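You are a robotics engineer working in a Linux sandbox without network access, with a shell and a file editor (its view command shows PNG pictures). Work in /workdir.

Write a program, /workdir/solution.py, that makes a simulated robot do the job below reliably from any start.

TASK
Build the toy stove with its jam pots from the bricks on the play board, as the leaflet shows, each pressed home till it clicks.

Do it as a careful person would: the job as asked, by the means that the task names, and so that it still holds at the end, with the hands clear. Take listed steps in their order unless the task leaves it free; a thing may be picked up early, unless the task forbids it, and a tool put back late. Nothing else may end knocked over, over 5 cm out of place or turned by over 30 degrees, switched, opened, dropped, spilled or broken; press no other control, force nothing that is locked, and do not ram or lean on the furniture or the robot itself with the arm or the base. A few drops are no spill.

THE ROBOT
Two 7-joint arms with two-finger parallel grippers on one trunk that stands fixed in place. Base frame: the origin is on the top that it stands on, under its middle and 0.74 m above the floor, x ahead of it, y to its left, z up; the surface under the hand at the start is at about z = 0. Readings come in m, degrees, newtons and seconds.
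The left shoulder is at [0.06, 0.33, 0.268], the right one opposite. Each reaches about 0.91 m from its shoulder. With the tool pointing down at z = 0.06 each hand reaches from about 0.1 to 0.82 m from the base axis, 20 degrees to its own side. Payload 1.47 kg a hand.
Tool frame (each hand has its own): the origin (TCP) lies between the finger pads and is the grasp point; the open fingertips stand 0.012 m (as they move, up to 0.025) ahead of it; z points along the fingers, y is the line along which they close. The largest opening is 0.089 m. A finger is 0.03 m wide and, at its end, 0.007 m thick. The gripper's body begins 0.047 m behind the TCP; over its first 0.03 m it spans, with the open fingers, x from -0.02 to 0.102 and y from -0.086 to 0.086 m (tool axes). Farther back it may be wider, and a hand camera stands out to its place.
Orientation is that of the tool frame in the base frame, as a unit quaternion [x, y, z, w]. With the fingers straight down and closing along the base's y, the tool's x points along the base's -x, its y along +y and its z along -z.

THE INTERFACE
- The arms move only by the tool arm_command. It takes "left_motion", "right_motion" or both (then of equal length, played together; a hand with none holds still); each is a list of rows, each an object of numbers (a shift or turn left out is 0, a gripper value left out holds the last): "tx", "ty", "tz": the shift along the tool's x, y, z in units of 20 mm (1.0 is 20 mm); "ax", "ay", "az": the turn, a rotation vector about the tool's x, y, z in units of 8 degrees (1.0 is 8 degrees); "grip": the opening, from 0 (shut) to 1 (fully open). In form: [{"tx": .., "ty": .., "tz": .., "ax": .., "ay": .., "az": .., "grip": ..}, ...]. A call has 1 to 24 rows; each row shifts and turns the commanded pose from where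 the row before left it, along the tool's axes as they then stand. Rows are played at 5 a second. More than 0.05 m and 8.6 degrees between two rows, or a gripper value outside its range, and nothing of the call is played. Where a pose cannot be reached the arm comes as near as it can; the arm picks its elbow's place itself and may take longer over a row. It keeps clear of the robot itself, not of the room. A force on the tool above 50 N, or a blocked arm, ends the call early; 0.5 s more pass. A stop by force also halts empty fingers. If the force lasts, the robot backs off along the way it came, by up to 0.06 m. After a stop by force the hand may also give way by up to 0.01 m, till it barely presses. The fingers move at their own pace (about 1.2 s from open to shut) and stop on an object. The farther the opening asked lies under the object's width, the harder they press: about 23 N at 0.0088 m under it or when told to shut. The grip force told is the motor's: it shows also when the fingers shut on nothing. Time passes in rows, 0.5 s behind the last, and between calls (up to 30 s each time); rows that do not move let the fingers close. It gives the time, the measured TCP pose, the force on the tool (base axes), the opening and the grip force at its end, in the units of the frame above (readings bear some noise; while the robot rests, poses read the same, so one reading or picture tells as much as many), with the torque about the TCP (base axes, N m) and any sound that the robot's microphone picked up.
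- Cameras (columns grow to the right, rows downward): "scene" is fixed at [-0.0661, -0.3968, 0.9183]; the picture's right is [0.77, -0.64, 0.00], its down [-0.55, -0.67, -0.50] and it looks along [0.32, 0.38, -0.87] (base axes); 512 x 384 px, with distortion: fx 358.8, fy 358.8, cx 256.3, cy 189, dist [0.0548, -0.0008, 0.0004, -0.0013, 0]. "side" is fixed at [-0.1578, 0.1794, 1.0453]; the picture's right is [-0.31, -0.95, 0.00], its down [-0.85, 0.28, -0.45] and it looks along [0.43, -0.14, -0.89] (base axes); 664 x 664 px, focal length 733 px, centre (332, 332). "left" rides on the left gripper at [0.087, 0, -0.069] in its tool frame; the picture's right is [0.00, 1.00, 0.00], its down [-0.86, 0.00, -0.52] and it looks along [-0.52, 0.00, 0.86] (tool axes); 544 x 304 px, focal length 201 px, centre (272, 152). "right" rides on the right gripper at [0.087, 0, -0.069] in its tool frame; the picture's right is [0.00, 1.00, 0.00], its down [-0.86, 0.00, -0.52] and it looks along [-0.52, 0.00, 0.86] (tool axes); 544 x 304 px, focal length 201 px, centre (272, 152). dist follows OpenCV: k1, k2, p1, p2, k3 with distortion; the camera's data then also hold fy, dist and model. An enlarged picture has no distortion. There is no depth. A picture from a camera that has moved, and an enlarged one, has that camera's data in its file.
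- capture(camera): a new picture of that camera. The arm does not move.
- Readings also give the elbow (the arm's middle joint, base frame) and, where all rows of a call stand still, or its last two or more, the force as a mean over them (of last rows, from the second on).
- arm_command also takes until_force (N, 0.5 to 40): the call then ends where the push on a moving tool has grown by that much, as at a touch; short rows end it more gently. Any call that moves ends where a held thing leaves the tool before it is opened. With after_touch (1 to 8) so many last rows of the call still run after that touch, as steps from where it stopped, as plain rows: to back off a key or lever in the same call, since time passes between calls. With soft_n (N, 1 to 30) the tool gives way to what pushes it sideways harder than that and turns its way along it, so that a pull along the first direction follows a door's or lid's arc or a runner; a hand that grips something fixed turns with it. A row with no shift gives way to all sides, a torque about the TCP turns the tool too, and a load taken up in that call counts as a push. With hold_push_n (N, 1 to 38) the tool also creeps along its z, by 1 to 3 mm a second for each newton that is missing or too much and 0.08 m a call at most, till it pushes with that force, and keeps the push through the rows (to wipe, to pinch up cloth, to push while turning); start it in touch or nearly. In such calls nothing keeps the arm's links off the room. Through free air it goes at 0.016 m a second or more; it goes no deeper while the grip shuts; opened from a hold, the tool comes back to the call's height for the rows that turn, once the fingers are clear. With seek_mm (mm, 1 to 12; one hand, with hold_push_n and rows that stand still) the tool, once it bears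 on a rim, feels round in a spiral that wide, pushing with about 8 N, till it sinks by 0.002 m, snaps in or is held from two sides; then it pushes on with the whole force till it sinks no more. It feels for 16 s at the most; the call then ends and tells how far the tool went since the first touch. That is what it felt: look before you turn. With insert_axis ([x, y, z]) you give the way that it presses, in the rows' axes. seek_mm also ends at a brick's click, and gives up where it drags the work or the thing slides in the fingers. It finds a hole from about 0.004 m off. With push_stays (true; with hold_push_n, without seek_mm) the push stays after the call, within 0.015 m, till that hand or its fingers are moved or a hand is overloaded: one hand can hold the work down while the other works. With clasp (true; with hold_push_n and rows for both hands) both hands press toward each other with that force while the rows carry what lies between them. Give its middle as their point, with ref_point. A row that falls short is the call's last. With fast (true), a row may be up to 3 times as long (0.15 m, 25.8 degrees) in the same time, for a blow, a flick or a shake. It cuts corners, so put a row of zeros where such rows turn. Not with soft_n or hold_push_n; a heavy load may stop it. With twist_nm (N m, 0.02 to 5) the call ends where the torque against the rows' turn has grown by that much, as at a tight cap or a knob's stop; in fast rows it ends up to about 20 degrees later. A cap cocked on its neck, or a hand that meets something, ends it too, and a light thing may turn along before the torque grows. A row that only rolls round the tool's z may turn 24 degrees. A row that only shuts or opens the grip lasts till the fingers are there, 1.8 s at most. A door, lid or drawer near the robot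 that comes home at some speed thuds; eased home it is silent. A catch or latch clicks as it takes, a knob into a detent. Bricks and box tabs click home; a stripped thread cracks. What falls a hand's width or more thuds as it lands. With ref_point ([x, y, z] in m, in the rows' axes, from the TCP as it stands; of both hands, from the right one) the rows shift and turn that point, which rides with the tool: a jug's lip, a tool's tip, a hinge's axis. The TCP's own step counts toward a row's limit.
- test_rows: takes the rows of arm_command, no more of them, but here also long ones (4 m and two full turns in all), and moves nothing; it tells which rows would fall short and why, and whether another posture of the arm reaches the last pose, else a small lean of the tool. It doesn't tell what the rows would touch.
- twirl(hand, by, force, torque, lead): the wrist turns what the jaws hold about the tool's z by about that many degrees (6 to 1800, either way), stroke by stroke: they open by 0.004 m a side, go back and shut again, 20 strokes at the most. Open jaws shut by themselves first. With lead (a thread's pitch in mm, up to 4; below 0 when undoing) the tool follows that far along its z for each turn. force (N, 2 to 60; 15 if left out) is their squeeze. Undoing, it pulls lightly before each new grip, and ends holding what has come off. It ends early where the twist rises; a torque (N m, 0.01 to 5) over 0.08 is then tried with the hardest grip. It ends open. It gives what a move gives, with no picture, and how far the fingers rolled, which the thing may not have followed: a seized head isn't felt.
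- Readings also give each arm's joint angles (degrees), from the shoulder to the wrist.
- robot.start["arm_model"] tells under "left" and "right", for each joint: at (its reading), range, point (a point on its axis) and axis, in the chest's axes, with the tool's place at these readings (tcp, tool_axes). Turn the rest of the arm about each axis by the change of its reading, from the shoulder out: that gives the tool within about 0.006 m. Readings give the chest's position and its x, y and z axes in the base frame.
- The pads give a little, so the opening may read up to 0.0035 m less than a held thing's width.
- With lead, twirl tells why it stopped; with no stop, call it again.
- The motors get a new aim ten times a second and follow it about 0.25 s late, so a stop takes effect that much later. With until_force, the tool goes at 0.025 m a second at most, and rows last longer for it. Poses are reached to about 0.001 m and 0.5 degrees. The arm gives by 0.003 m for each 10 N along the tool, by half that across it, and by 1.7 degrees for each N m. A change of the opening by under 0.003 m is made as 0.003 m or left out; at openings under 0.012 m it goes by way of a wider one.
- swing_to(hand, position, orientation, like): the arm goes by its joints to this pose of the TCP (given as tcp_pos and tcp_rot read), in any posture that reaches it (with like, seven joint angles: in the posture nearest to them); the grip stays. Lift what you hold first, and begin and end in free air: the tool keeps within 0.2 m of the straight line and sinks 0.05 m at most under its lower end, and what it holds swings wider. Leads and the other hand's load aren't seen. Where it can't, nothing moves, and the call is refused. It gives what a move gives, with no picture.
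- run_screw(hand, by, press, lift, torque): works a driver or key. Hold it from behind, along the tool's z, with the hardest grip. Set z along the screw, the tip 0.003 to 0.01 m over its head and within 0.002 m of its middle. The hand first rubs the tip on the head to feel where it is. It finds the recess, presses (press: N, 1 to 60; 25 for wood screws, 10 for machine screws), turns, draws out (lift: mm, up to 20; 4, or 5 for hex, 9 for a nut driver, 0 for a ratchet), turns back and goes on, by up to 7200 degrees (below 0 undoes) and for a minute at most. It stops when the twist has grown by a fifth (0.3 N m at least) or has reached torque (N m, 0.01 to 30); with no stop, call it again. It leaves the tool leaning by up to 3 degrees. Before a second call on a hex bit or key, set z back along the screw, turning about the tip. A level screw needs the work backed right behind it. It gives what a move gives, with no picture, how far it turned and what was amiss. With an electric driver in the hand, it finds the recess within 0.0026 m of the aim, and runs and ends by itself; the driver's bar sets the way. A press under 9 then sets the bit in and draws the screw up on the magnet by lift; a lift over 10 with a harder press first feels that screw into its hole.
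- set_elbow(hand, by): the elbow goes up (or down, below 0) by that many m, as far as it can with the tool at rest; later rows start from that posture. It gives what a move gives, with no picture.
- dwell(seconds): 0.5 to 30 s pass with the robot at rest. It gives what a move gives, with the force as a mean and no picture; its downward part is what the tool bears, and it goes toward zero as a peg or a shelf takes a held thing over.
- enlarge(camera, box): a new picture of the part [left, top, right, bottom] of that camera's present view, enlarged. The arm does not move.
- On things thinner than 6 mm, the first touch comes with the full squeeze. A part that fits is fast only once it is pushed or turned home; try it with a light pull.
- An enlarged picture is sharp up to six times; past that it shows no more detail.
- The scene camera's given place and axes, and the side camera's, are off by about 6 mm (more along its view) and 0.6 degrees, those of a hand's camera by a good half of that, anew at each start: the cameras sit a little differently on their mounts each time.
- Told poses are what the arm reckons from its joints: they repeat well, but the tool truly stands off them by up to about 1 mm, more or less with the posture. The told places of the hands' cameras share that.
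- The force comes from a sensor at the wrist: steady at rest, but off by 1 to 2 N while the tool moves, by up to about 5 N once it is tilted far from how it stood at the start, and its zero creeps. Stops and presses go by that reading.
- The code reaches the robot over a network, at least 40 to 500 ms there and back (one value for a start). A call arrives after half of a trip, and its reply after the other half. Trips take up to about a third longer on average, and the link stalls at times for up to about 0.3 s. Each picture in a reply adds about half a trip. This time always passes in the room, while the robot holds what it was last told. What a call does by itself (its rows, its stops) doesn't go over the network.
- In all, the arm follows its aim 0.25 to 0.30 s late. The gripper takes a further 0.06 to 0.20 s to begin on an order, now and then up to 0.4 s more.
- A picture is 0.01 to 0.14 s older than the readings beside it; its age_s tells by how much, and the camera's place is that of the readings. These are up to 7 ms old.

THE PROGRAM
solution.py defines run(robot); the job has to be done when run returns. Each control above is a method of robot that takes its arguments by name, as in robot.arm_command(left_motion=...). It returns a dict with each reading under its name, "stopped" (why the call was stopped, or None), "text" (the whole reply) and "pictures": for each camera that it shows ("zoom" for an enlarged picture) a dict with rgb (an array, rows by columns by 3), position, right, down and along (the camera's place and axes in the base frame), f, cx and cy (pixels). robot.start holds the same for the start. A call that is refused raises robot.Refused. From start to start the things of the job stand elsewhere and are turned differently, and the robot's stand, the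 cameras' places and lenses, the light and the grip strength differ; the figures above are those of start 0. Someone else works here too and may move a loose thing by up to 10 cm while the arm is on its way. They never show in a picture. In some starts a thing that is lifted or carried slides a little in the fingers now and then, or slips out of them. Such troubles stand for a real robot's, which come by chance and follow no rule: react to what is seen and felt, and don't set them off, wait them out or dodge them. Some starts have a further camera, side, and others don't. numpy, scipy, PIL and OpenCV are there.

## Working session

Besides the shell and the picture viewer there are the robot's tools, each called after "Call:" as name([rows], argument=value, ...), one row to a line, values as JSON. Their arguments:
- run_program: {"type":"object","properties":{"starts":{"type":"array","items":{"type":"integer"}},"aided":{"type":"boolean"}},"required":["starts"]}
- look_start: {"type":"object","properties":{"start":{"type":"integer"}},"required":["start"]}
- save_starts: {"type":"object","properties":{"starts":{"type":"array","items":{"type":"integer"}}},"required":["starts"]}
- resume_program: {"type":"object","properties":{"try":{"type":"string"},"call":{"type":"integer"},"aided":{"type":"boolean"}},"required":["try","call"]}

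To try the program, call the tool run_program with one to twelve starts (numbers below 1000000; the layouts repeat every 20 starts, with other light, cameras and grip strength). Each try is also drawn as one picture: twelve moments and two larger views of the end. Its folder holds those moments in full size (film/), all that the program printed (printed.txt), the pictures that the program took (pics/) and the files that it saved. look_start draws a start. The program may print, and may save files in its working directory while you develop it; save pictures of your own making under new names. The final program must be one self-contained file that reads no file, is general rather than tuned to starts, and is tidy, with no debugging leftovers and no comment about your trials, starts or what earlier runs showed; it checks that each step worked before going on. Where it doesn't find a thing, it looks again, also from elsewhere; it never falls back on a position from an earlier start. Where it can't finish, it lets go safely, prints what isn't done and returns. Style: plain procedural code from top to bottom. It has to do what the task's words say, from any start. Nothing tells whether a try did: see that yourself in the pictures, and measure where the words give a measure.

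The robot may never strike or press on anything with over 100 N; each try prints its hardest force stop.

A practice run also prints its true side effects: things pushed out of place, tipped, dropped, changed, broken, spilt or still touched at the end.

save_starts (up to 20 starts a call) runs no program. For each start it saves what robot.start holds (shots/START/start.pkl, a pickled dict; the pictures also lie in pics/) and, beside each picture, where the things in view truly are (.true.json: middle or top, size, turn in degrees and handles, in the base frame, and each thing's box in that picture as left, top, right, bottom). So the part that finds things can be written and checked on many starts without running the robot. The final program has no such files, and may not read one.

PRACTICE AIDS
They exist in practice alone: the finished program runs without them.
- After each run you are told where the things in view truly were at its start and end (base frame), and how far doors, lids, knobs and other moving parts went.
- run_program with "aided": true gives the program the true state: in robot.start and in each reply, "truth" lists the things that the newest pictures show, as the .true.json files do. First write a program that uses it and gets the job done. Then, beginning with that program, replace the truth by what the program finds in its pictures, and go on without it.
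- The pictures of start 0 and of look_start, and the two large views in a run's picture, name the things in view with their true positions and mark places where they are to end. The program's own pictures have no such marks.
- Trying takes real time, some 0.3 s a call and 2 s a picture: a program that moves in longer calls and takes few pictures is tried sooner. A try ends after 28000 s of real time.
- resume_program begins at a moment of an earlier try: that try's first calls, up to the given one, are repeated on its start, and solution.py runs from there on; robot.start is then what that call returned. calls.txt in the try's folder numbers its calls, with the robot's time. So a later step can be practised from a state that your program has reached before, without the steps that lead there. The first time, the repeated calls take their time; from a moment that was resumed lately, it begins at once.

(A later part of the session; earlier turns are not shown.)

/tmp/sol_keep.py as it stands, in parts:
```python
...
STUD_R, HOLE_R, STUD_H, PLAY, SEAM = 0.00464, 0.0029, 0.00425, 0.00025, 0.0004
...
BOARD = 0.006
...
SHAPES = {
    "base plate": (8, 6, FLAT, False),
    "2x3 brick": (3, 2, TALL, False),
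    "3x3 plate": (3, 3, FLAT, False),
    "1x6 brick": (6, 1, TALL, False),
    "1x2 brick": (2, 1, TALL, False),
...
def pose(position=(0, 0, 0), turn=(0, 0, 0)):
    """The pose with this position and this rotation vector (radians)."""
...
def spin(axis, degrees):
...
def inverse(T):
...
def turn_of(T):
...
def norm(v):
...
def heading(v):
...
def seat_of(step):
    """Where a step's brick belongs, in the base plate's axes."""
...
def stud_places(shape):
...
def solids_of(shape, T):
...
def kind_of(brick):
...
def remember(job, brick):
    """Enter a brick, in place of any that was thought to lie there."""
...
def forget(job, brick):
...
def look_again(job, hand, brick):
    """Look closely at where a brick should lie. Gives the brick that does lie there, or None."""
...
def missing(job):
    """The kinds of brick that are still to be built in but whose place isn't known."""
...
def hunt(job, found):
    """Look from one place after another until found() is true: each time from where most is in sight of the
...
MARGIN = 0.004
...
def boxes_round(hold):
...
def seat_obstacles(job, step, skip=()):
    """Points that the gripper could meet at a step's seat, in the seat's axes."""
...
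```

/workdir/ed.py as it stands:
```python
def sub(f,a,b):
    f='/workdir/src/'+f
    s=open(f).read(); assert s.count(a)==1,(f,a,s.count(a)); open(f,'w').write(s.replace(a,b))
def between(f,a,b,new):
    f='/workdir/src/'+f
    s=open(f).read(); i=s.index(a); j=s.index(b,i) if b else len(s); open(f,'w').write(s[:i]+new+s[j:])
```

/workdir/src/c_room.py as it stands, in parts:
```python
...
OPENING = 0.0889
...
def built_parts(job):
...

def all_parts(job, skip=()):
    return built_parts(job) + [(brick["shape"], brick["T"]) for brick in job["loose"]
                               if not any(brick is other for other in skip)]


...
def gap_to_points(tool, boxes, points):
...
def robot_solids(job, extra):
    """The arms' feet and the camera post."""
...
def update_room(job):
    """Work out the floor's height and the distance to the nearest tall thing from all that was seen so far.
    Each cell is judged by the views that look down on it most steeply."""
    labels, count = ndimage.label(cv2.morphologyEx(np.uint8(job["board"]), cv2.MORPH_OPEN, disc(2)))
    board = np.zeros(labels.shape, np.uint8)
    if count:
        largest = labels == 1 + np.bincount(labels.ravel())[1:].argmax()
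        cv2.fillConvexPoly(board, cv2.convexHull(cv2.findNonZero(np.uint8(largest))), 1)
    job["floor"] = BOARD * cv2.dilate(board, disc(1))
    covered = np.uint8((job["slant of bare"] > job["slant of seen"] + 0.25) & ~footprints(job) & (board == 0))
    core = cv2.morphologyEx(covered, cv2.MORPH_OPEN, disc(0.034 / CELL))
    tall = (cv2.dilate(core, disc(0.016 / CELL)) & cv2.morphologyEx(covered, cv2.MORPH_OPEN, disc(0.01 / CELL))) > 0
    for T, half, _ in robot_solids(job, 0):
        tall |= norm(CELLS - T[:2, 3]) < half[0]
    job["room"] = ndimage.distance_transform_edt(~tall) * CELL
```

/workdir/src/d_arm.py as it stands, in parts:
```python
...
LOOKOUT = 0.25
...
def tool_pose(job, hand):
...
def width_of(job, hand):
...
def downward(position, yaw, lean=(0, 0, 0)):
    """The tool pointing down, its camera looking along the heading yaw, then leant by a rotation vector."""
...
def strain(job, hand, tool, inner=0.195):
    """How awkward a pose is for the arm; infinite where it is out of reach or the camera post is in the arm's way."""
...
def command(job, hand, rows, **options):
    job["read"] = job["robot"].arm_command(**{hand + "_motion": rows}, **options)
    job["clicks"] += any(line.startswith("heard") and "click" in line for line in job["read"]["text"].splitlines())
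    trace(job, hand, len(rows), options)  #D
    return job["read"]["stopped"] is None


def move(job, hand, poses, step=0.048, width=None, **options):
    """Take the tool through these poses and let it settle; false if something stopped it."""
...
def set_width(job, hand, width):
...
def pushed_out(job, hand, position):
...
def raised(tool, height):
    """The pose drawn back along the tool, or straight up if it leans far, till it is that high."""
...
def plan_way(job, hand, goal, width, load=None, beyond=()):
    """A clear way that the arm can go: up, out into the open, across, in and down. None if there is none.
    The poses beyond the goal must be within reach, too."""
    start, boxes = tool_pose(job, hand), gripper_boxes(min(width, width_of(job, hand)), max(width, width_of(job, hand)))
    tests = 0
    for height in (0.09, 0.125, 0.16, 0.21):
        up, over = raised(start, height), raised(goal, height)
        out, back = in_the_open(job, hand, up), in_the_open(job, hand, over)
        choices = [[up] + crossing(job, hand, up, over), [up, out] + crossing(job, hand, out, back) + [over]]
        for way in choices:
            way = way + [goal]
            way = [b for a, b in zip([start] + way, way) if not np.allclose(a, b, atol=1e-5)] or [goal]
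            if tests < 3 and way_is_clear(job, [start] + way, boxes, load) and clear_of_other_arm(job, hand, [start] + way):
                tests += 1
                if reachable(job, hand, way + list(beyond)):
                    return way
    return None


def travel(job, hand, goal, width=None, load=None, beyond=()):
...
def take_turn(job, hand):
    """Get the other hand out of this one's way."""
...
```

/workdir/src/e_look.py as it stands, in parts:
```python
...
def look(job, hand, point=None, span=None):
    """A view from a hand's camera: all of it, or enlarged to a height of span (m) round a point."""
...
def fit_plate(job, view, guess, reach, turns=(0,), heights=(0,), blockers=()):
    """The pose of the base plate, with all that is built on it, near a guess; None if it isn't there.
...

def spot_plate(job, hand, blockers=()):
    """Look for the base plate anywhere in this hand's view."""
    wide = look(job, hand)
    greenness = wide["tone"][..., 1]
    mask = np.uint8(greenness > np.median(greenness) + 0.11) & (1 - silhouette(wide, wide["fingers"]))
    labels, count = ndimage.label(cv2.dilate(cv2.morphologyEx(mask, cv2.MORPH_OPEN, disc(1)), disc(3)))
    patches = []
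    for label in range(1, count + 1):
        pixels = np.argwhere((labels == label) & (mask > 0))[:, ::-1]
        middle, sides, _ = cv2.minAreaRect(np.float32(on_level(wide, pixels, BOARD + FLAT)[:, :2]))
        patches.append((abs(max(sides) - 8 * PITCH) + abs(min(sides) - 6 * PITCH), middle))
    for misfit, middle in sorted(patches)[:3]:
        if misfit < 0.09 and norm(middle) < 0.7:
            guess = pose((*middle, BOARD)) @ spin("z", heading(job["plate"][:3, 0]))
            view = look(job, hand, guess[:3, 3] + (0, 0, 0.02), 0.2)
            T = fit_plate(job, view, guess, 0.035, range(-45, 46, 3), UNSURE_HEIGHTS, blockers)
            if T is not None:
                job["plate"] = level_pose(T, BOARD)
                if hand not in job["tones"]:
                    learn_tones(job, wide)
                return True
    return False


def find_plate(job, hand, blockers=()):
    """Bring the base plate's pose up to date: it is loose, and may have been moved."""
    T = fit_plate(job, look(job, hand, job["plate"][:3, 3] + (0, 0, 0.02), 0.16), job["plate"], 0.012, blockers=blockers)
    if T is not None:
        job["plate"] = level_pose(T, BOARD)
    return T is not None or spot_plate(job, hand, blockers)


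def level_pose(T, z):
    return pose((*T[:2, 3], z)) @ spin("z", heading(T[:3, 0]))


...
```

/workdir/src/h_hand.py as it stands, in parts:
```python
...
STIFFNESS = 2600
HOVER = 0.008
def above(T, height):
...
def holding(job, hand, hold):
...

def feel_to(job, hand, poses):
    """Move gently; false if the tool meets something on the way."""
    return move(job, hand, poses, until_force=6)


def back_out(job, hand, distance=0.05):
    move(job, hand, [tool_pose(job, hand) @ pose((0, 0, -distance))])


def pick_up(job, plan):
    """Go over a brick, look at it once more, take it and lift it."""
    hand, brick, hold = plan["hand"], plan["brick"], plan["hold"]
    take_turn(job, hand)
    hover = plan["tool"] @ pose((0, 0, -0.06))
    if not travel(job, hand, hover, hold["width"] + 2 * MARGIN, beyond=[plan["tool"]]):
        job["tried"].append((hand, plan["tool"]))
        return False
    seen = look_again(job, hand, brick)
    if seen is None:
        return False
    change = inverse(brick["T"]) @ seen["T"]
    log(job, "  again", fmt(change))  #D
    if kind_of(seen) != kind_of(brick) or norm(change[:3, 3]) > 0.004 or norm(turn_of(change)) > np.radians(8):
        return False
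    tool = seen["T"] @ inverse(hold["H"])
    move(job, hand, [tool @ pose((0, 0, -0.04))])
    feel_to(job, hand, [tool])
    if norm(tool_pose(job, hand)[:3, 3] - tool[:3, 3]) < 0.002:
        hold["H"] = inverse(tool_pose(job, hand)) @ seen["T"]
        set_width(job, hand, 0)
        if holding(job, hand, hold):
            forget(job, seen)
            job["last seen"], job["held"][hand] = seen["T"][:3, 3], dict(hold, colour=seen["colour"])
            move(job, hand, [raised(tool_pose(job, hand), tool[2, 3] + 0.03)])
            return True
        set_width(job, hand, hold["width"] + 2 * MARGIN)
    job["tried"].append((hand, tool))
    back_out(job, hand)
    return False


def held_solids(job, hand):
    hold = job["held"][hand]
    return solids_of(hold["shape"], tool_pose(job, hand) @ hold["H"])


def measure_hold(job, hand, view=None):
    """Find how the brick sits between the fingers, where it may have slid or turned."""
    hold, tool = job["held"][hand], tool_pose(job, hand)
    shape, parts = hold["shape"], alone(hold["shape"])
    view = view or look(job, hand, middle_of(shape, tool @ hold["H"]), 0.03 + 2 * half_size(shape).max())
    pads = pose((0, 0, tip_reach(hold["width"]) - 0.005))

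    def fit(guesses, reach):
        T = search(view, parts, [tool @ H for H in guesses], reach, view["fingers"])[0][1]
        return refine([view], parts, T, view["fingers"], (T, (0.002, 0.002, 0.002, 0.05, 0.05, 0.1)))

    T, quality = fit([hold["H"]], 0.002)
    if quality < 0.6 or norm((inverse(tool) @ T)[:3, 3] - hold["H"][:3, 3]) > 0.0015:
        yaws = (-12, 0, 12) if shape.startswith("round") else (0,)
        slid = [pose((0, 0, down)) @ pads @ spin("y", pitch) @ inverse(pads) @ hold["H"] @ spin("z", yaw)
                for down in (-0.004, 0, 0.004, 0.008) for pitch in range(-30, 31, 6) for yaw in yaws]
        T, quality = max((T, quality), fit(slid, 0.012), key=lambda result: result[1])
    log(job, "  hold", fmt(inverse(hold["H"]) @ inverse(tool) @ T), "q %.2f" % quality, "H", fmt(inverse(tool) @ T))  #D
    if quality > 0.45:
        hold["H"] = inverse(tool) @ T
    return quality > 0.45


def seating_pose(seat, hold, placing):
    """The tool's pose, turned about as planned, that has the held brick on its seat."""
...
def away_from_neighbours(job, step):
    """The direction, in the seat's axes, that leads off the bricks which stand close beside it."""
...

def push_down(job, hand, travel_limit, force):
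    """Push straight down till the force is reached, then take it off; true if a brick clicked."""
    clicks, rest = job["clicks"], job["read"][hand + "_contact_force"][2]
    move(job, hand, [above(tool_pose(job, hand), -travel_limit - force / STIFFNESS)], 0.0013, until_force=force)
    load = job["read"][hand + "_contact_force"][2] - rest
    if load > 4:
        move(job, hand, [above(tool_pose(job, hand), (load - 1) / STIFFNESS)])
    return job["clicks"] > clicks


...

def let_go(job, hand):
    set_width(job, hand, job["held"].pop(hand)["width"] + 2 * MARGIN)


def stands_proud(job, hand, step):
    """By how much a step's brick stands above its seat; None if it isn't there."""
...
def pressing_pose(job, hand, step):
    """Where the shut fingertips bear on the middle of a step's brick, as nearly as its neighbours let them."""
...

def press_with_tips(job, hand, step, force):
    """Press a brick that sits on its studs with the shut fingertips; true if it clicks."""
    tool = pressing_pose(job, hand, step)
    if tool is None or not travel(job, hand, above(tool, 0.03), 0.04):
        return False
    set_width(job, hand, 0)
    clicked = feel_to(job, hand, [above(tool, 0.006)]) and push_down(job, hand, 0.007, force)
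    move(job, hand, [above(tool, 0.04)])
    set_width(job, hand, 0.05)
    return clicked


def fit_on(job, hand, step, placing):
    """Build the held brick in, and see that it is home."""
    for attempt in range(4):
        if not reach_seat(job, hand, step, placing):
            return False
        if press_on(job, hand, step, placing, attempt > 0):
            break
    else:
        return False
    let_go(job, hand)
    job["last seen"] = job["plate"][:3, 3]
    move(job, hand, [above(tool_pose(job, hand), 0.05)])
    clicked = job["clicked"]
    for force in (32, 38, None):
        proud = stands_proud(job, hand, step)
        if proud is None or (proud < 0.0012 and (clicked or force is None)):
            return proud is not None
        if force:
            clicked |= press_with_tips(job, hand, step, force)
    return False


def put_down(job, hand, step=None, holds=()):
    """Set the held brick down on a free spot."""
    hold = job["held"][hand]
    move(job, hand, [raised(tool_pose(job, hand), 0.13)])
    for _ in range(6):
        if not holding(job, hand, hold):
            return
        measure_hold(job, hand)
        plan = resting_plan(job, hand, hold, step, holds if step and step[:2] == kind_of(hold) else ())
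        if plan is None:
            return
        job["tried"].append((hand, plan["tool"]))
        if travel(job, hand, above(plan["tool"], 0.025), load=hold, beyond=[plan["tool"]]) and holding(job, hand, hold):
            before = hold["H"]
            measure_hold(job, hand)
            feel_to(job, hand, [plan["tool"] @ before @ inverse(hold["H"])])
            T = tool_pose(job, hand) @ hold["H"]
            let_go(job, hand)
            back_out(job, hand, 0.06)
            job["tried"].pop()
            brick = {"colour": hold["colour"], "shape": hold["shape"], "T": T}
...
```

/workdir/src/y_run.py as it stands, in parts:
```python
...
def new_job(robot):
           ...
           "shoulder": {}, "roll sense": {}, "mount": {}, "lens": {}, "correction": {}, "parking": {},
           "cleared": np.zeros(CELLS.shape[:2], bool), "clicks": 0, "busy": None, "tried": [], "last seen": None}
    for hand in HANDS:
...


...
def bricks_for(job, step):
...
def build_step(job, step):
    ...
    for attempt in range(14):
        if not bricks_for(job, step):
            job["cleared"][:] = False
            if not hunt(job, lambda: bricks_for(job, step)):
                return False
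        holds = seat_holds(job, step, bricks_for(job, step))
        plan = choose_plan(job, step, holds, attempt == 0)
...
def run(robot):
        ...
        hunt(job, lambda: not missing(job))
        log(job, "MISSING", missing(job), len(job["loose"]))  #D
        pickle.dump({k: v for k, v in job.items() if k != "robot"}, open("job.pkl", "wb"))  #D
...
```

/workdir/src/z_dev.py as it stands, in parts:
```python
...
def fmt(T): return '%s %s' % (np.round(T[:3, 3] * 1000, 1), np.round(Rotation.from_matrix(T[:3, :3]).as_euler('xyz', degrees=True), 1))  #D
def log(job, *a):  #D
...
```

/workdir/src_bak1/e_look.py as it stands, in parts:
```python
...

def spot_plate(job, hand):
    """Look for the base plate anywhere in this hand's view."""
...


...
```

```bash
cd /workdir && python3 - <<'E'
from ed import *
# sounds
sub('d_arm.py','''    job["clicks"] += any(line.startswith("heard") and "click" in line for line in job["read"]["text"].splitlines())
''','''    for line in job["read"]["text"].splitlines():
        if line.startswith("heard:"):
            job["heard"] += [sound.strip() for sound in line[len("heard:"):].split(",")]
''')
sub('y_run.py','"clicks": 0,','"heard": [], "given up": 0,')
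sub('c_room.py','''    for T, half, _ in robot_solids(job, 0):
''','''    tall = cv2.dilate(np.uint8(tall), np.ones((1, 9), np.uint8)) > 0
    for T, half, _ in robot_solids(job, 0):
''')
sub('c_room.py','''    Each cell is judged by the views that look down on it most steeply."""''','''    Each cell is judged by the views that look down on it most steeply. Things at the sides may have a rim that
    overhangs."""''')
sub('c_room.py','''def all_parts(''','''def model_top(job):
    return max(T[2, 3] + SHAPES[shape][2] for shape, T in built_parts(job)) + STUD_H


def all_parts(''')
sub('d_arm.py','''    for height in (0.09, 0.125, 0.16, 0.21):
''','''    for height in np.linspace(max(0.09, model_top(job) + 0.045), 0.22, 4):
''')
between('h_hand.py','def feel_to','def held_solids','''def feel_to(job, hand, poses):
    """Move gently; false if the tool meets something on the way."""
    return move(job, hand, poses, 0.0045, until_force=6)


def back_out(job, hand, distance=0.05):
    move(job, hand, [tool_pose(job, hand) @ pose((0, 0, -distance))])


def pick_up(job, plan):
    """Go over a brick, look at it once more, take it and lift it."""
    hand, brick, hold = plan["hand"], plan["brick"], plan["hold"]
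    take_turn(job, hand)
    hover = plan["tool"] @ pose((0, 0, -0.06))
    if not travel(job, hand, hover, hold["width"] + 2 * MARGIN, beyond=[plan["tool"]]):
        job["tried"].append((hand, plan["tool"]))
        return False
    seen = look_again(job, hand, brick)
    if seen is None or kind_of(seen) != kind_of(brick):
        return False
    change = inverse(brick["T"]) @ seen["T"]
    log(job, "  again", fmt(change))  #D
    if brick["shape"] == "small round brick":
        change = change @ spin("z", -heading(change[:3, 0]))
    if norm(change[:3, 3]) > 0.004 or norm(turn_of(change)) > np.radians(8):
        return False
    T = brick["T"] @ change
    tool = T @ inverse(hold["H"])
    move(job, hand, [tool @ pose((0, 0, -0.04))])
    feel_to(job, hand, [tool])
    if norm(tool_pose(job, hand)[:3, 3] - tool[:3, 3]) < 0.002:
        hold["H"] = inverse(tool_pose(job, hand)) @ T
        set_width(job, hand, 0)
        if holding(job, hand, hold):
            forget(job, seen)
            job["held"][hand] = dict(hold, colour=seen["colour"])
            move(job, hand, [raised(tool_pose(job, hand), tool[2, 3] + 0.03)])
            return True
        set_width(job, hand, min(max(width_of(job, hand), hold["width"]) + 2 * MARGIN, OPENING))
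    move(job, hand, [tool @ pose((0, 0, -0.06))])
    still = look_again(job, hand, seen)
    if still and norm(still["T"][:3, 3] - T[:3, 3]) < 0.003:
        job["tried"].append((hand, tool))
    return False


''')
between('h_hand.py','def push_down','def let_go','''def push_down(job, hand, depth, force):
    """Push straight down, by about this depth, till the force is reached; then take the force off."""
    rest = job["read"][hand + "_contact_force"][2]
    move(job, hand, [above(tool_pose(job, hand), -depth - force / STIFFNESS)], 0.0013, until_force=force)
    load = job["read"][hand + "_contact_force"][2] - rest
    if load > 4:
        move(job, hand, [above(tool_pose(job, hand), (load - 1) / STIFFNESS)])


def clicked(job):
    """Whether a brick has clicked home, and none has popped off since."""
    return [sound for sound in job["heard"] if sound in ("click", "pop")][-1:] == ["click"]


def reach_seat(job, hand, step, placing):
    """Carry the brick to a place over its seat, from where the model is seen as it stands now."""
    hold = job["held"][hand]
    height = max(model_top(job) + 0.02 - BOARD - seat_of(step)[2, 3], 0.035)
    for _ in range(3):
        before = job["plate"]
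        goal = seating_pose(before @ seat_of(step), hold, placing)
        if strain(job, hand, goal) == np.inf or not travel(job, hand, above(goal, height), load=hold, beyond=[goal]):
            return False
        if not (holding(job, hand, hold) and measure_hold(job, hand) and find_plate(job, hand)):
            return False
        if norm((above(seating_pose(job["plate"] @ seat_of(step), hold, placing), height) - tool_pose(job, hand))[:3, 3]) < 0.02:
            tool = seating_pose(np.eye(4), hold, placing)
            return gap_to_points(tool, boxes_round(hold), seat_obstacles(job, step)) > 0.0008 and tool[2, 2] < -0.9
    return False


def aim_at_seat(job, hand, step, placing, trusting):
    """Lower the held brick to just over its studs and see both in one view: gives the seat's pose, or None.
    If trusting, the last sight of the model will do where this view shows too little of it."""
    hold, seat = job["held"][hand], seat_of(step)
    goal = seating_pose(job["plate"] @ seat @ pose(0.002 * away_from_neighbours(job, step) + (0, 0, HOVER)), hold, placing)
    move(job, hand, [above(goal, max(tool_pose(job, hand)[2, 3] - goal[2, 3] - 0.004, 0))])
    if not feel_to(job, hand, [goal]) or not holding(job, hand, hold):
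        return None
    view = look(job, hand, (job["plate"] @ seat)[:3, 3], 0.11)
    measure_hold(job, hand, view)
    plate = fit_plate(job, view, job["plate"], 0.005, blockers=held_solids(job, hand))
    if plate is None:
        return job["plate"] @ seat if trusting else None
    return plate @ seat


def press_on(job, hand, step, placing, seat):
    """Press the held brick onto its studs. True once it is on them, whether or not it has clicked."""
    hold, force = job["held"][hand], 24 if len(stud_places(step[1])) > 2 else 18
    seat = seat @ pose(0.0003 * away_from_neighbours(job, step))
    for _ in range(2):
        goal = seating_pose(seat, hold, placing)
        log(job, "  hover", fmt(inverse(seat) @ tool_pose(job, hand) @ hold["H"]))  #D
        if norm((goal - tool_pose(job, hand))[:2, 3]) > 0.005 or tool_pose(job, hand)[2, 3] < goal[2, 3] + 0.002:
            return False
        for height in (0.0054, 0.0068, 0.0054):
            move(job, hand, [above(goal, height)])
            if norm((goal - tool_pose(job, hand))[:2, 3]) < 0.00055:
                break
        log(job, "  before", fmt(inverse(goal @ hold["H"]) @ tool_pose(job, hand) @ hold["H"]))  #D
        job["heard"].clear()
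        push_down(job, hand, 0.008, force)
        log(job, "  after", clicked(job), fmt(inverse(goal @ hold["H"]) @ tool_pose(job, hand) @ hold["H"]))  #D
        if "click" in job["heard"]:
            return True
        if not holding(job, hand, hold):
            return False
        if tool_pose(job, hand)[2, 3] < goal[2, 3] + 0.0032:
            measure_hold(job, hand)
            off = (inverse(seat) @ tool_pose(job, hand) @ hold["H"])[:3, 3]
            return off[2] < 0.0034 and norm(off[:2]) < 0.003
    return False


''')
between('h_hand.py','def press_with_tips','def put_down','''def press_with_tips(job, hand, step, force):
    """Press a brick that sits on its studs with the shut fingertips."""
    tool = pressing_pose(job, hand, step)
    if tool is not None and travel(job, hand, above(tool, 0.03), 0.04):
        set_width(job, hand, 0)
        if feel_to(job, hand, [above(tool, 0.006)]):
            push_down(job, hand, 0.007, force)
        move(job, hand, [above(tool, 0.04)])
        set_width(job, hand, 0.05)


def fit_on(job, hand, step, placing):
    """Build the held brick in, and see that it is home."""
    for attempt in range(4):
        if not reach_seat(job, hand, step, placing):
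            return False
        seat = aim_at_seat(job, hand, step, placing, attempt > 0)
        if seat is not None and press_on(job, hand, step, placing, seat):
            break
    else:
        return False
    let_go(job, hand)
    move(job, hand, [above(tool_pose(job, hand), 0.05)])
    doubtful = "pop" in job["heard"]
    for force in (32, 38, None):
        proud = stands_proud(job, hand, step)
        if proud is not None and proud < 0.0012 and (force is None or (clicked(job) and not doubtful)):
            return True
        if force and (proud is not None or clicked(job)):
            press_with_tips(job, hand, step, force)
            doubtful = False
    if proud is None and clicked(job):
        return True
    job["last seen"] = seat[:3, 3]
    remember(job, {"colour": step[0], "shape": step[1], "T": above(job["plate"] @ seat_of(step), proud or STUD_H)})
    look_again(job, hand, job["loose"][-1])
    return False


''')
between('e_look.py','def find_plate','def level_pose','''def held_solids(job, hand):
    hold = job["held"].get(hand)
    return solids_of(hold["shape"], tool_pose(job, hand) @ hold["H"]) if hold else []


def find_plate(job, hand):
    """Bring the base plate's pose up to date. It is loose: if it has been moved, look for it from higher up."""
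    view = look(job, hand, job["plate"][:3, 3] + (0, 0, 0.02), 0.16)
    T = fit_plate(job, view, job["plate"], 0.012, blockers=held_solids(job, hand))
    if T is not None:
        job["plate"] = level_pose(T, BOARD)
        return True
    for shift, roll in ((0, 180), (0.04, 100), (0.04, 260), (0.12, 180)):
        place = pushed_out(job, hand, np.array([*job["plate"][:2, 3] + (shift, 0), LOOKOUT]))
        tool = downward(place, heading(place[:2] - job["shoulder"][hand]) + roll)
        if travel(job, hand, tool, load=job["held"].get(hand)) and spot_plate(job, hand):
            return True
    return False


''')
sub('e_look.py','def spot_plate(job, hand, blockers=()):','def spot_plate(job, hand):')
sub('e_look.py','UNSURE_HEIGHTS, blockers)','UNSURE_HEIGHTS, held_solids(job, hand))')
between('h_hand.py','def held_solids','def measure_hold','')
sub('y_run.py','''        if not bricks_for(job, step):
            job["cleared"][:] = False
            if not hunt(job, lambda: bricks_for(job, step)):
                return False
''','''        if len(missing(job)) > job["given up"]:
            job["cleared"][:] = False
            hunt(job, lambda: len(missing(job)) <= job["given up"])
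        if not bricks_for(job, step):
            job["cleared"][:] = False
            job["loose"] = [brick for brick in job["loose"] if brick["shape"] != step[1]]
            if not hunt(job, lambda: bricks_for(job, step)):
                return False
        job["given up"] = len(missing(job))
''')
sub('y_run.py','''        log(job, "MISSING"''','''        job["given up"] = len(missing(job))
        log(job, "MISSING"''')
E
sed -i "s/until_force': 3\" in l/until_force': 3\" in l/" rep.py; ./build.sh
```

```text
1833 solution.py
```

Call:
run_program(starts=[20,21,31])

```text
start 20: the program ran to its end; ended at 923 s after 647 calls; force stops 0; side effects: none; picture: runs/016_start20/film.png
truly, at the start (base frame, m): green base plate middle [0.301, 0.061, 0.011], turned -90.0 degrees; black two-by-three brick middle [0.248, 0.491, 0.012], turned -169.0 degrees; white two-by-three brick middle [0.448, 0.021, 0.018], turned -14.0 degrees; white two-by-three brick middle [0.456, 0.338, 0.018], turned 153.0 degrees; orange two-by-three brick middle [0.486, -0.22, 0.018], turned -1.0 degrees; white two-by-three brick middle [0.121, 0.428, 0.012], turned 123.0 degrees; white two-by-three brick middle [0.388, 0.416, 0.015], turned 74.0 degrees; dark grey three-by-three building plate middle [0.414, -0.243, 0.011], turned 6.0 degrees; dark grey three-by-three building plate middle [0.298, -0.052, 0.011], turned 81.0 degrees; white one-by-six brick middle [0.245, -0.19, 0.018], turned 101.0 degrees; purple round brick middle [0.163, -0.033, 0.012], turned 157.0 degrees; blue round brick middle [0.506, 0.162, 0.018], turned 96.0 degrees; red round plate middle [0.096, -0.217, 0.005], turned -117.0 degrees; blue round brick middle [0.087, 0.177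, 0.012], turned -69.0 degrees; yellow one-by-two brick middle [0.398, 0.218, 0.018], turned 22.0 degrees; black round plate middle [0.35, -0.26, 0.011], turned -179.0 degrees
truly, at the end (base frame, m): green base plate middle [0.305, 0.068, 0.011], turned -89.0 degrees; black two-by-three brick middle [0.297, 0.068, 0.024], turned 1.0 degrees; white two-by-three brick middle [0.296, 0.1, 0.043], turned 1.0 degrees; white two-by-three brick middle [0.296, 0.1, 0.024], turned 1.0 degrees; orange two-by-three brick middle [0.297, 0.068, 0.043], turned 1.0 degrees; white two-by-three brick middle [0.297, 0.036, 0.043], turned -179.0 degrees; white two-by-three brick middle [0.297, 0.036, 0.024], turned 1.0 degrees; dark grey three-by-three building plate middle [0.297, 0.044, 0.056], turned -179.0 degrees; dark grey three-by-three building plate middle [0.297, 0.092, 0.056], turned 91.0 degrees; white one-by-six brick middle [0.313, 0.068, 0.069], turned 91.0 degrees; purple round brick middle [0.289, 0.1, 0.069], turned -179.0 degrees; blue round brick middle [0.29, 0.036, 0.069], turned -179.0 degrees; red round plate middle [0.289, 0.1, 0.082], turned 91.0 degrees; blue round brick middle [0.29, 0.036, 0.088], turned 1.0 degrees; yellow one-by-two brick middle [0.313, 0.068, 0.088], turned -89.0 degrees; black round plate middle [0.29, 0.036, 0.101], turned 91.0 degrees
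Not built in: red small round brick

start 21: the program ran to its end; ended at 699 s after 401 calls; force stops 0; side effects: none; picture: runs/016_start21/film.png
truly, at the start (base frame, m): green base plate middle [0.278, 0.059, 0.011], turned -88.0 degrees; black two-by-three brick middle [0.427, 0.349, 0.018], turned -168.0 degrees; white two-by-three brick middle [0.209, 0.423, 0.015], turned 87.0 degrees; white two-by-three brick middle [0.576, 0.347, 0.012], turned 173.0 degrees; orange two-by-three brick middle [0.378, 0.083, 0.018], turned -52.0 degrees; white two-by-three brick middle [0.292, 0.198, 0.018], turned -126.0 degrees; white two-by-three brick middle [0.397, 0.192, 0.018], turned -34.0 degrees; dark grey three-by-three building plate middle [0.33, -0.335, 0.005], turned 85.0 degrees; dark grey three-by-three building plate middle [0.283, -0.068, 0.011], turned 42.0 degrees; white one-by-six brick middle [0.094, -0.093, 0.012], turned -137.0 degrees; purple round brick middle [0.221, -0.16, 0.018], turned 105.0 degrees; blue round brick middle [0.55, 0.405, 0.012], turned -38.0 degrees; red round plate middle [0.259, -0.339, 0.005], turned 108.0 degrees; blue round brick middle [0.297, 0.267, 0.018], turned 55.0 degrees; yellow one-by-two brick middle [0.193, 0.07, 0.016], turned -172.0 degrees; black round plate middle [0.12, -0.166, 0.005], turned 164.0 degrees
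truly, at the end (base frame, m): green base plate middle [0.279, 0.059, 0.011], turned -89.0 degrees; black two-by-three brick middle [0.271, 0.059, 0.024], turned -179.0 degrees; white two-by-three brick middle [0.271, 0.027, 0.043], turned 2.0 degrees; white two-by-three brick middle [0.27, 0.091, 0.043], turned 1.0 degrees; orange two-by-three brick middle [0.271, 0.059, 0.043], turned -179.0 degrees; white two-by-three brick middle [0.27, 0.091, 0.024], turned -179.0 degrees; white two-by-three brick middle [0.271, 0.027, 0.024], turned -179.0 degrees; dark grey three-by-three building plate middle [0.273, 0.035, 0.06], turned -88.0 degrees; dark grey three-by-three building plate middle [0.27, 0.083, 0.056], turned -179.0 degrees; white one-by-six brick middle [0.094, -0.093, 0.012], turned -137.0 degrees; purple round brick middle [0.221, -0.16, 0.018], turned 105.0 degrees; blue round brick middle [0.55, 0.405, 0.012], turned -38.0 degrees; red round plate middle [0.259, -0.339, 0.005], turned 108.0 degrees; blue round brick middle [0.297, 0.267, 0.018], turned 55.0 degrees; yellow one-by-two brick middle [0.194, 0.07, 0.016], turned -172.0 degrees; black round plate middle [0.12, -0.166, 0.005], turned 164.0 degrees
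Not built in: grey 3x3 plate
Not built in: white 1x6 brick
Not built in: purple round brick
Not built in: blue round brick
Not built in: red round plate
Not built in: blue round brick
Not built in: yellow 1x2 brick
Not built in: black round plate
Not built in: red small round brick

start 31: the program ran to its end; ended at 473 s after 240 calls; force stops 0; side effects: none; picture: runs/016_start31/film.png
truly, at the start (base frame, m): green base plate middle [0.228, 0.209, 0.011], turned -88.0 degrees; black two-by-three brick middle [0.224, 0.615, 0.012], turned -169.0 degrees; white two-by-three brick middle [0.463, 0.49, 0.015], turned 101.0 degrees; white two-by-three brick middle [0.239, 0.35, 0.018], turned -101.0 degrees; orange two-by-three brick middle [0.399, 0.252, 0.018], turned 75.0 degrees; white two-by-three brick middle [0.393, 0.143, 0.018], turned -121.0 degrees; white two-by-three brick middle [0.458, 0.412, 0.016], turned 176.0 degrees; dark grey three-by-three building plate middle [0.407, -0.064, 0.011], turned -145.0 degrees; dark grey three-by-three building plate middle [0.079, 0.131, 0.005], turned -87.0 degrees; white one-by-six brick middle [0.253, 0.063, 0.018], turned 75.0 degrees; purple round brick middle [0.111, -0.087, 0.012], turned -111.0 degrees; blue round brick middle [0.312, 0.479, 0.018], turned -39.0 degrees; red round plate middle [0.192, -0.122, 0.011], turned -23.0 degrees; blue round brick middle [0.34, 0.558, 0.015], turned 7.0 degrees; yellow one-by-two brick middle [0.17, 0.406, 0.018], turned -167.0 degrees; black round plate middle [0.158, -0.011, 0.011], turned 169.0 degrees
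truly, at the end (base frame, m): green base plate middle [0.228, 0.209, 0.011], turned -88.0 degrees; black two-by-three brick middle [0.334, 0.188, 0.018], turned 60.0 degrees; white two-by-three brick middle [0.463, 0.49, 0.015], turned 101.0 degrees; white two-by-three brick middle [0.239, 0.35, 0.018], turned -101.0 degrees; orange two-by-three brick middle [0.399, 0.252, 0.018], turned 75.0 degrees; white two-by-three brick middle [0.393, 0.143, 0.018], turned -121.0 degrees; white two-by-three brick middle [0.458, 0.412, 0.016], turned 176.0 degrees; dark grey three-by-three building plate middle [0.407, -0.064, 0.011], turned -145.0 degrees; dark grey three-by-three building plate middle [0.079, 0.131, 0.005], turned -87.0 degrees; white one-by-six brick middle [0.253, 0.063, 0.018], turned 75.0 degrees; purple round brick middle [0.111, -0.087, 0.012], turned -111.0 degrees; blue round brick middle [0.312, 0.479, 0.018], turned -39.0 degrees; red round plate middle [0.192, -0.122, 0.011], turned -23.0 degrees; blue round brick middle [0.34, 0.558, 0.015], turned 7.0 degrees; yellow one-by-two brick middle [0.17, 0.406, 0.018], turned -167.0 degrees; black round plate middle [0.158, -0.011, 0.011], turned 169.0 degrees
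Not built in: black 2x3 brick
Not built in: white 2x3 brick
Not built in: white 2x3 brick
Not built in: orange 2x3 brick
Not built in: white 2x3 brick
Not built in: white 2x3 brick
Not built in: grey 3x3 plate
Not built in: grey 3x3 plate
Not built in: white 1x6 brick
Not built in: purple round brick
Not built in: blue round brick
Not built in: red round plate
Not built in: blue round brick
Not built in: yellow 1x2 brick
Not built in: black round plate
Not built in: red small round brick
```

```bash
cd /workdir && python3 rep.py 016_start20 016_start21 016_start31; wc -l src/*.py
```

```text
== 016_start20
 103.9 MISSING [] 16
103.9  1 black 2x3 brick: [l d 2.3] e0.1 CLICK p-0.2(q.67)
138.6  2 white 2x3 brick: [l d 2.1] e0.2 CLICK p-0.1(q.86)
170.0  3 white 2x3 brick: [l d 2.1] e0.4 CLICK p0.1(q.80)
196.7  4 orange 2x3 brick: [r d 2.3] e0.3 CLICK p-0.(q.71)
226.4  5 white 2x3 brick: [l d 2.5] e0.7 CLICK p-0.1(q.80)
259.9  6 white 2x3 brick: [l R 5.2] [l d 2.1] e0.7 CLICK p-0.2(q.77)
313.9  7 grey 3x3 plate: [r d 4.7] e0.4 miss-0.4 hold(-1,0,3|-0,0,-0 q0.69) p2.3(q.70) TIPS+ p-0.3(q.73)
356.6  8 grey 3x3 plate: [r d 4.4] e0.3 miss-2.3 hold(-0,2,4|1,1,0 q0.70) p2.3(q.75) TIPS+ p0.1(q.74)
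403.0  9 white 1x6 brick: [r d 2.9] e0.6 CLICK p-0.(q.81)
426.8 10 purple round bri: [r d 2.3] e0.6 CLICK p-0.5(q.67)
456.7 11 blue round bri: [l d 3.0] e0.1 CLICK p-0.5(q.68)
487.8 12 red round pla: [r R 8.5] [l d 4.6] e0.4 CLICK p-0.3(q.69)
540.7 13 blue round bri: [l R 4.3] [l d 2.0] e0.8 CLICK p-0.5(q.70)
593.4 14 yellow 1x2 brick: [l d 4.0] e0.5 miss0.2 p0.7(q.76) TIPS+ p0.3(q.82)
635.2 15 black round pla: [r d 2.8] e0.6 miss-1.8 p0.2(q.70) TIPS+ p-0.4(q.66)
686.4 16 red small rou: [r d 6.7] hold(4,8,-4|-24,-0,-0 q0.26) e0.5 CLICK p0.(q.00) TIPS- p0.(q.00) p0.(q.00) doubt
== 016_start21
 106.7 MISSING [] 16
106.7  1 black 2x3 brick: [l d 2.2] e0.4 miss3.2 e0.5 CLICK p-0.(q.67)
141.0  2 white 2x3 brick: [l d 2.1] e0.3 CLICK p-0.(q.88)
165.7  3 white 2x3 brick: [l d 2.2] e0.1 CLICK p0.3(q.82)
195.4  4 orange 2x3 brick: [l d 2.0] e0.2 CLICK p-0.(q.87)
225.5  5 white 2x3 brick: [l d 2.4] e0.4 CLICK p-0.(q.84)
259.5  6 white 2x3 brick: [l d 4.3] e0.5 CLICK p0.2(q.80)
288.1  7 grey 3x3 plate: [r d 4.7] e0.4 miss1.5 p2.4(q.79) TIPS+ p-0.3(q.80)
331.4  8 grey 3x3 plate: [r d 8.0] touch@340.1 doubt [r R 8.3] [r d 4.5] STOP( the held thing left the tool; the commanded @385.7) LOST
== 016_start31
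 146.9 MISSING [] 16
146.9  1 black 2x3 brick: [l R 2.1] [r d 3.4]
  213 src/a_model.py
  142 src/b_fit.py
  141 src/c_room.py
  222 src/d_arm.py
  203 src/e_look.py
  269 src/f_find.py
  218 src/g_plan.py
  272 src/h_hand.py
  128 src/y_run.py
   25 src/z_dev.py
 1833 total
```

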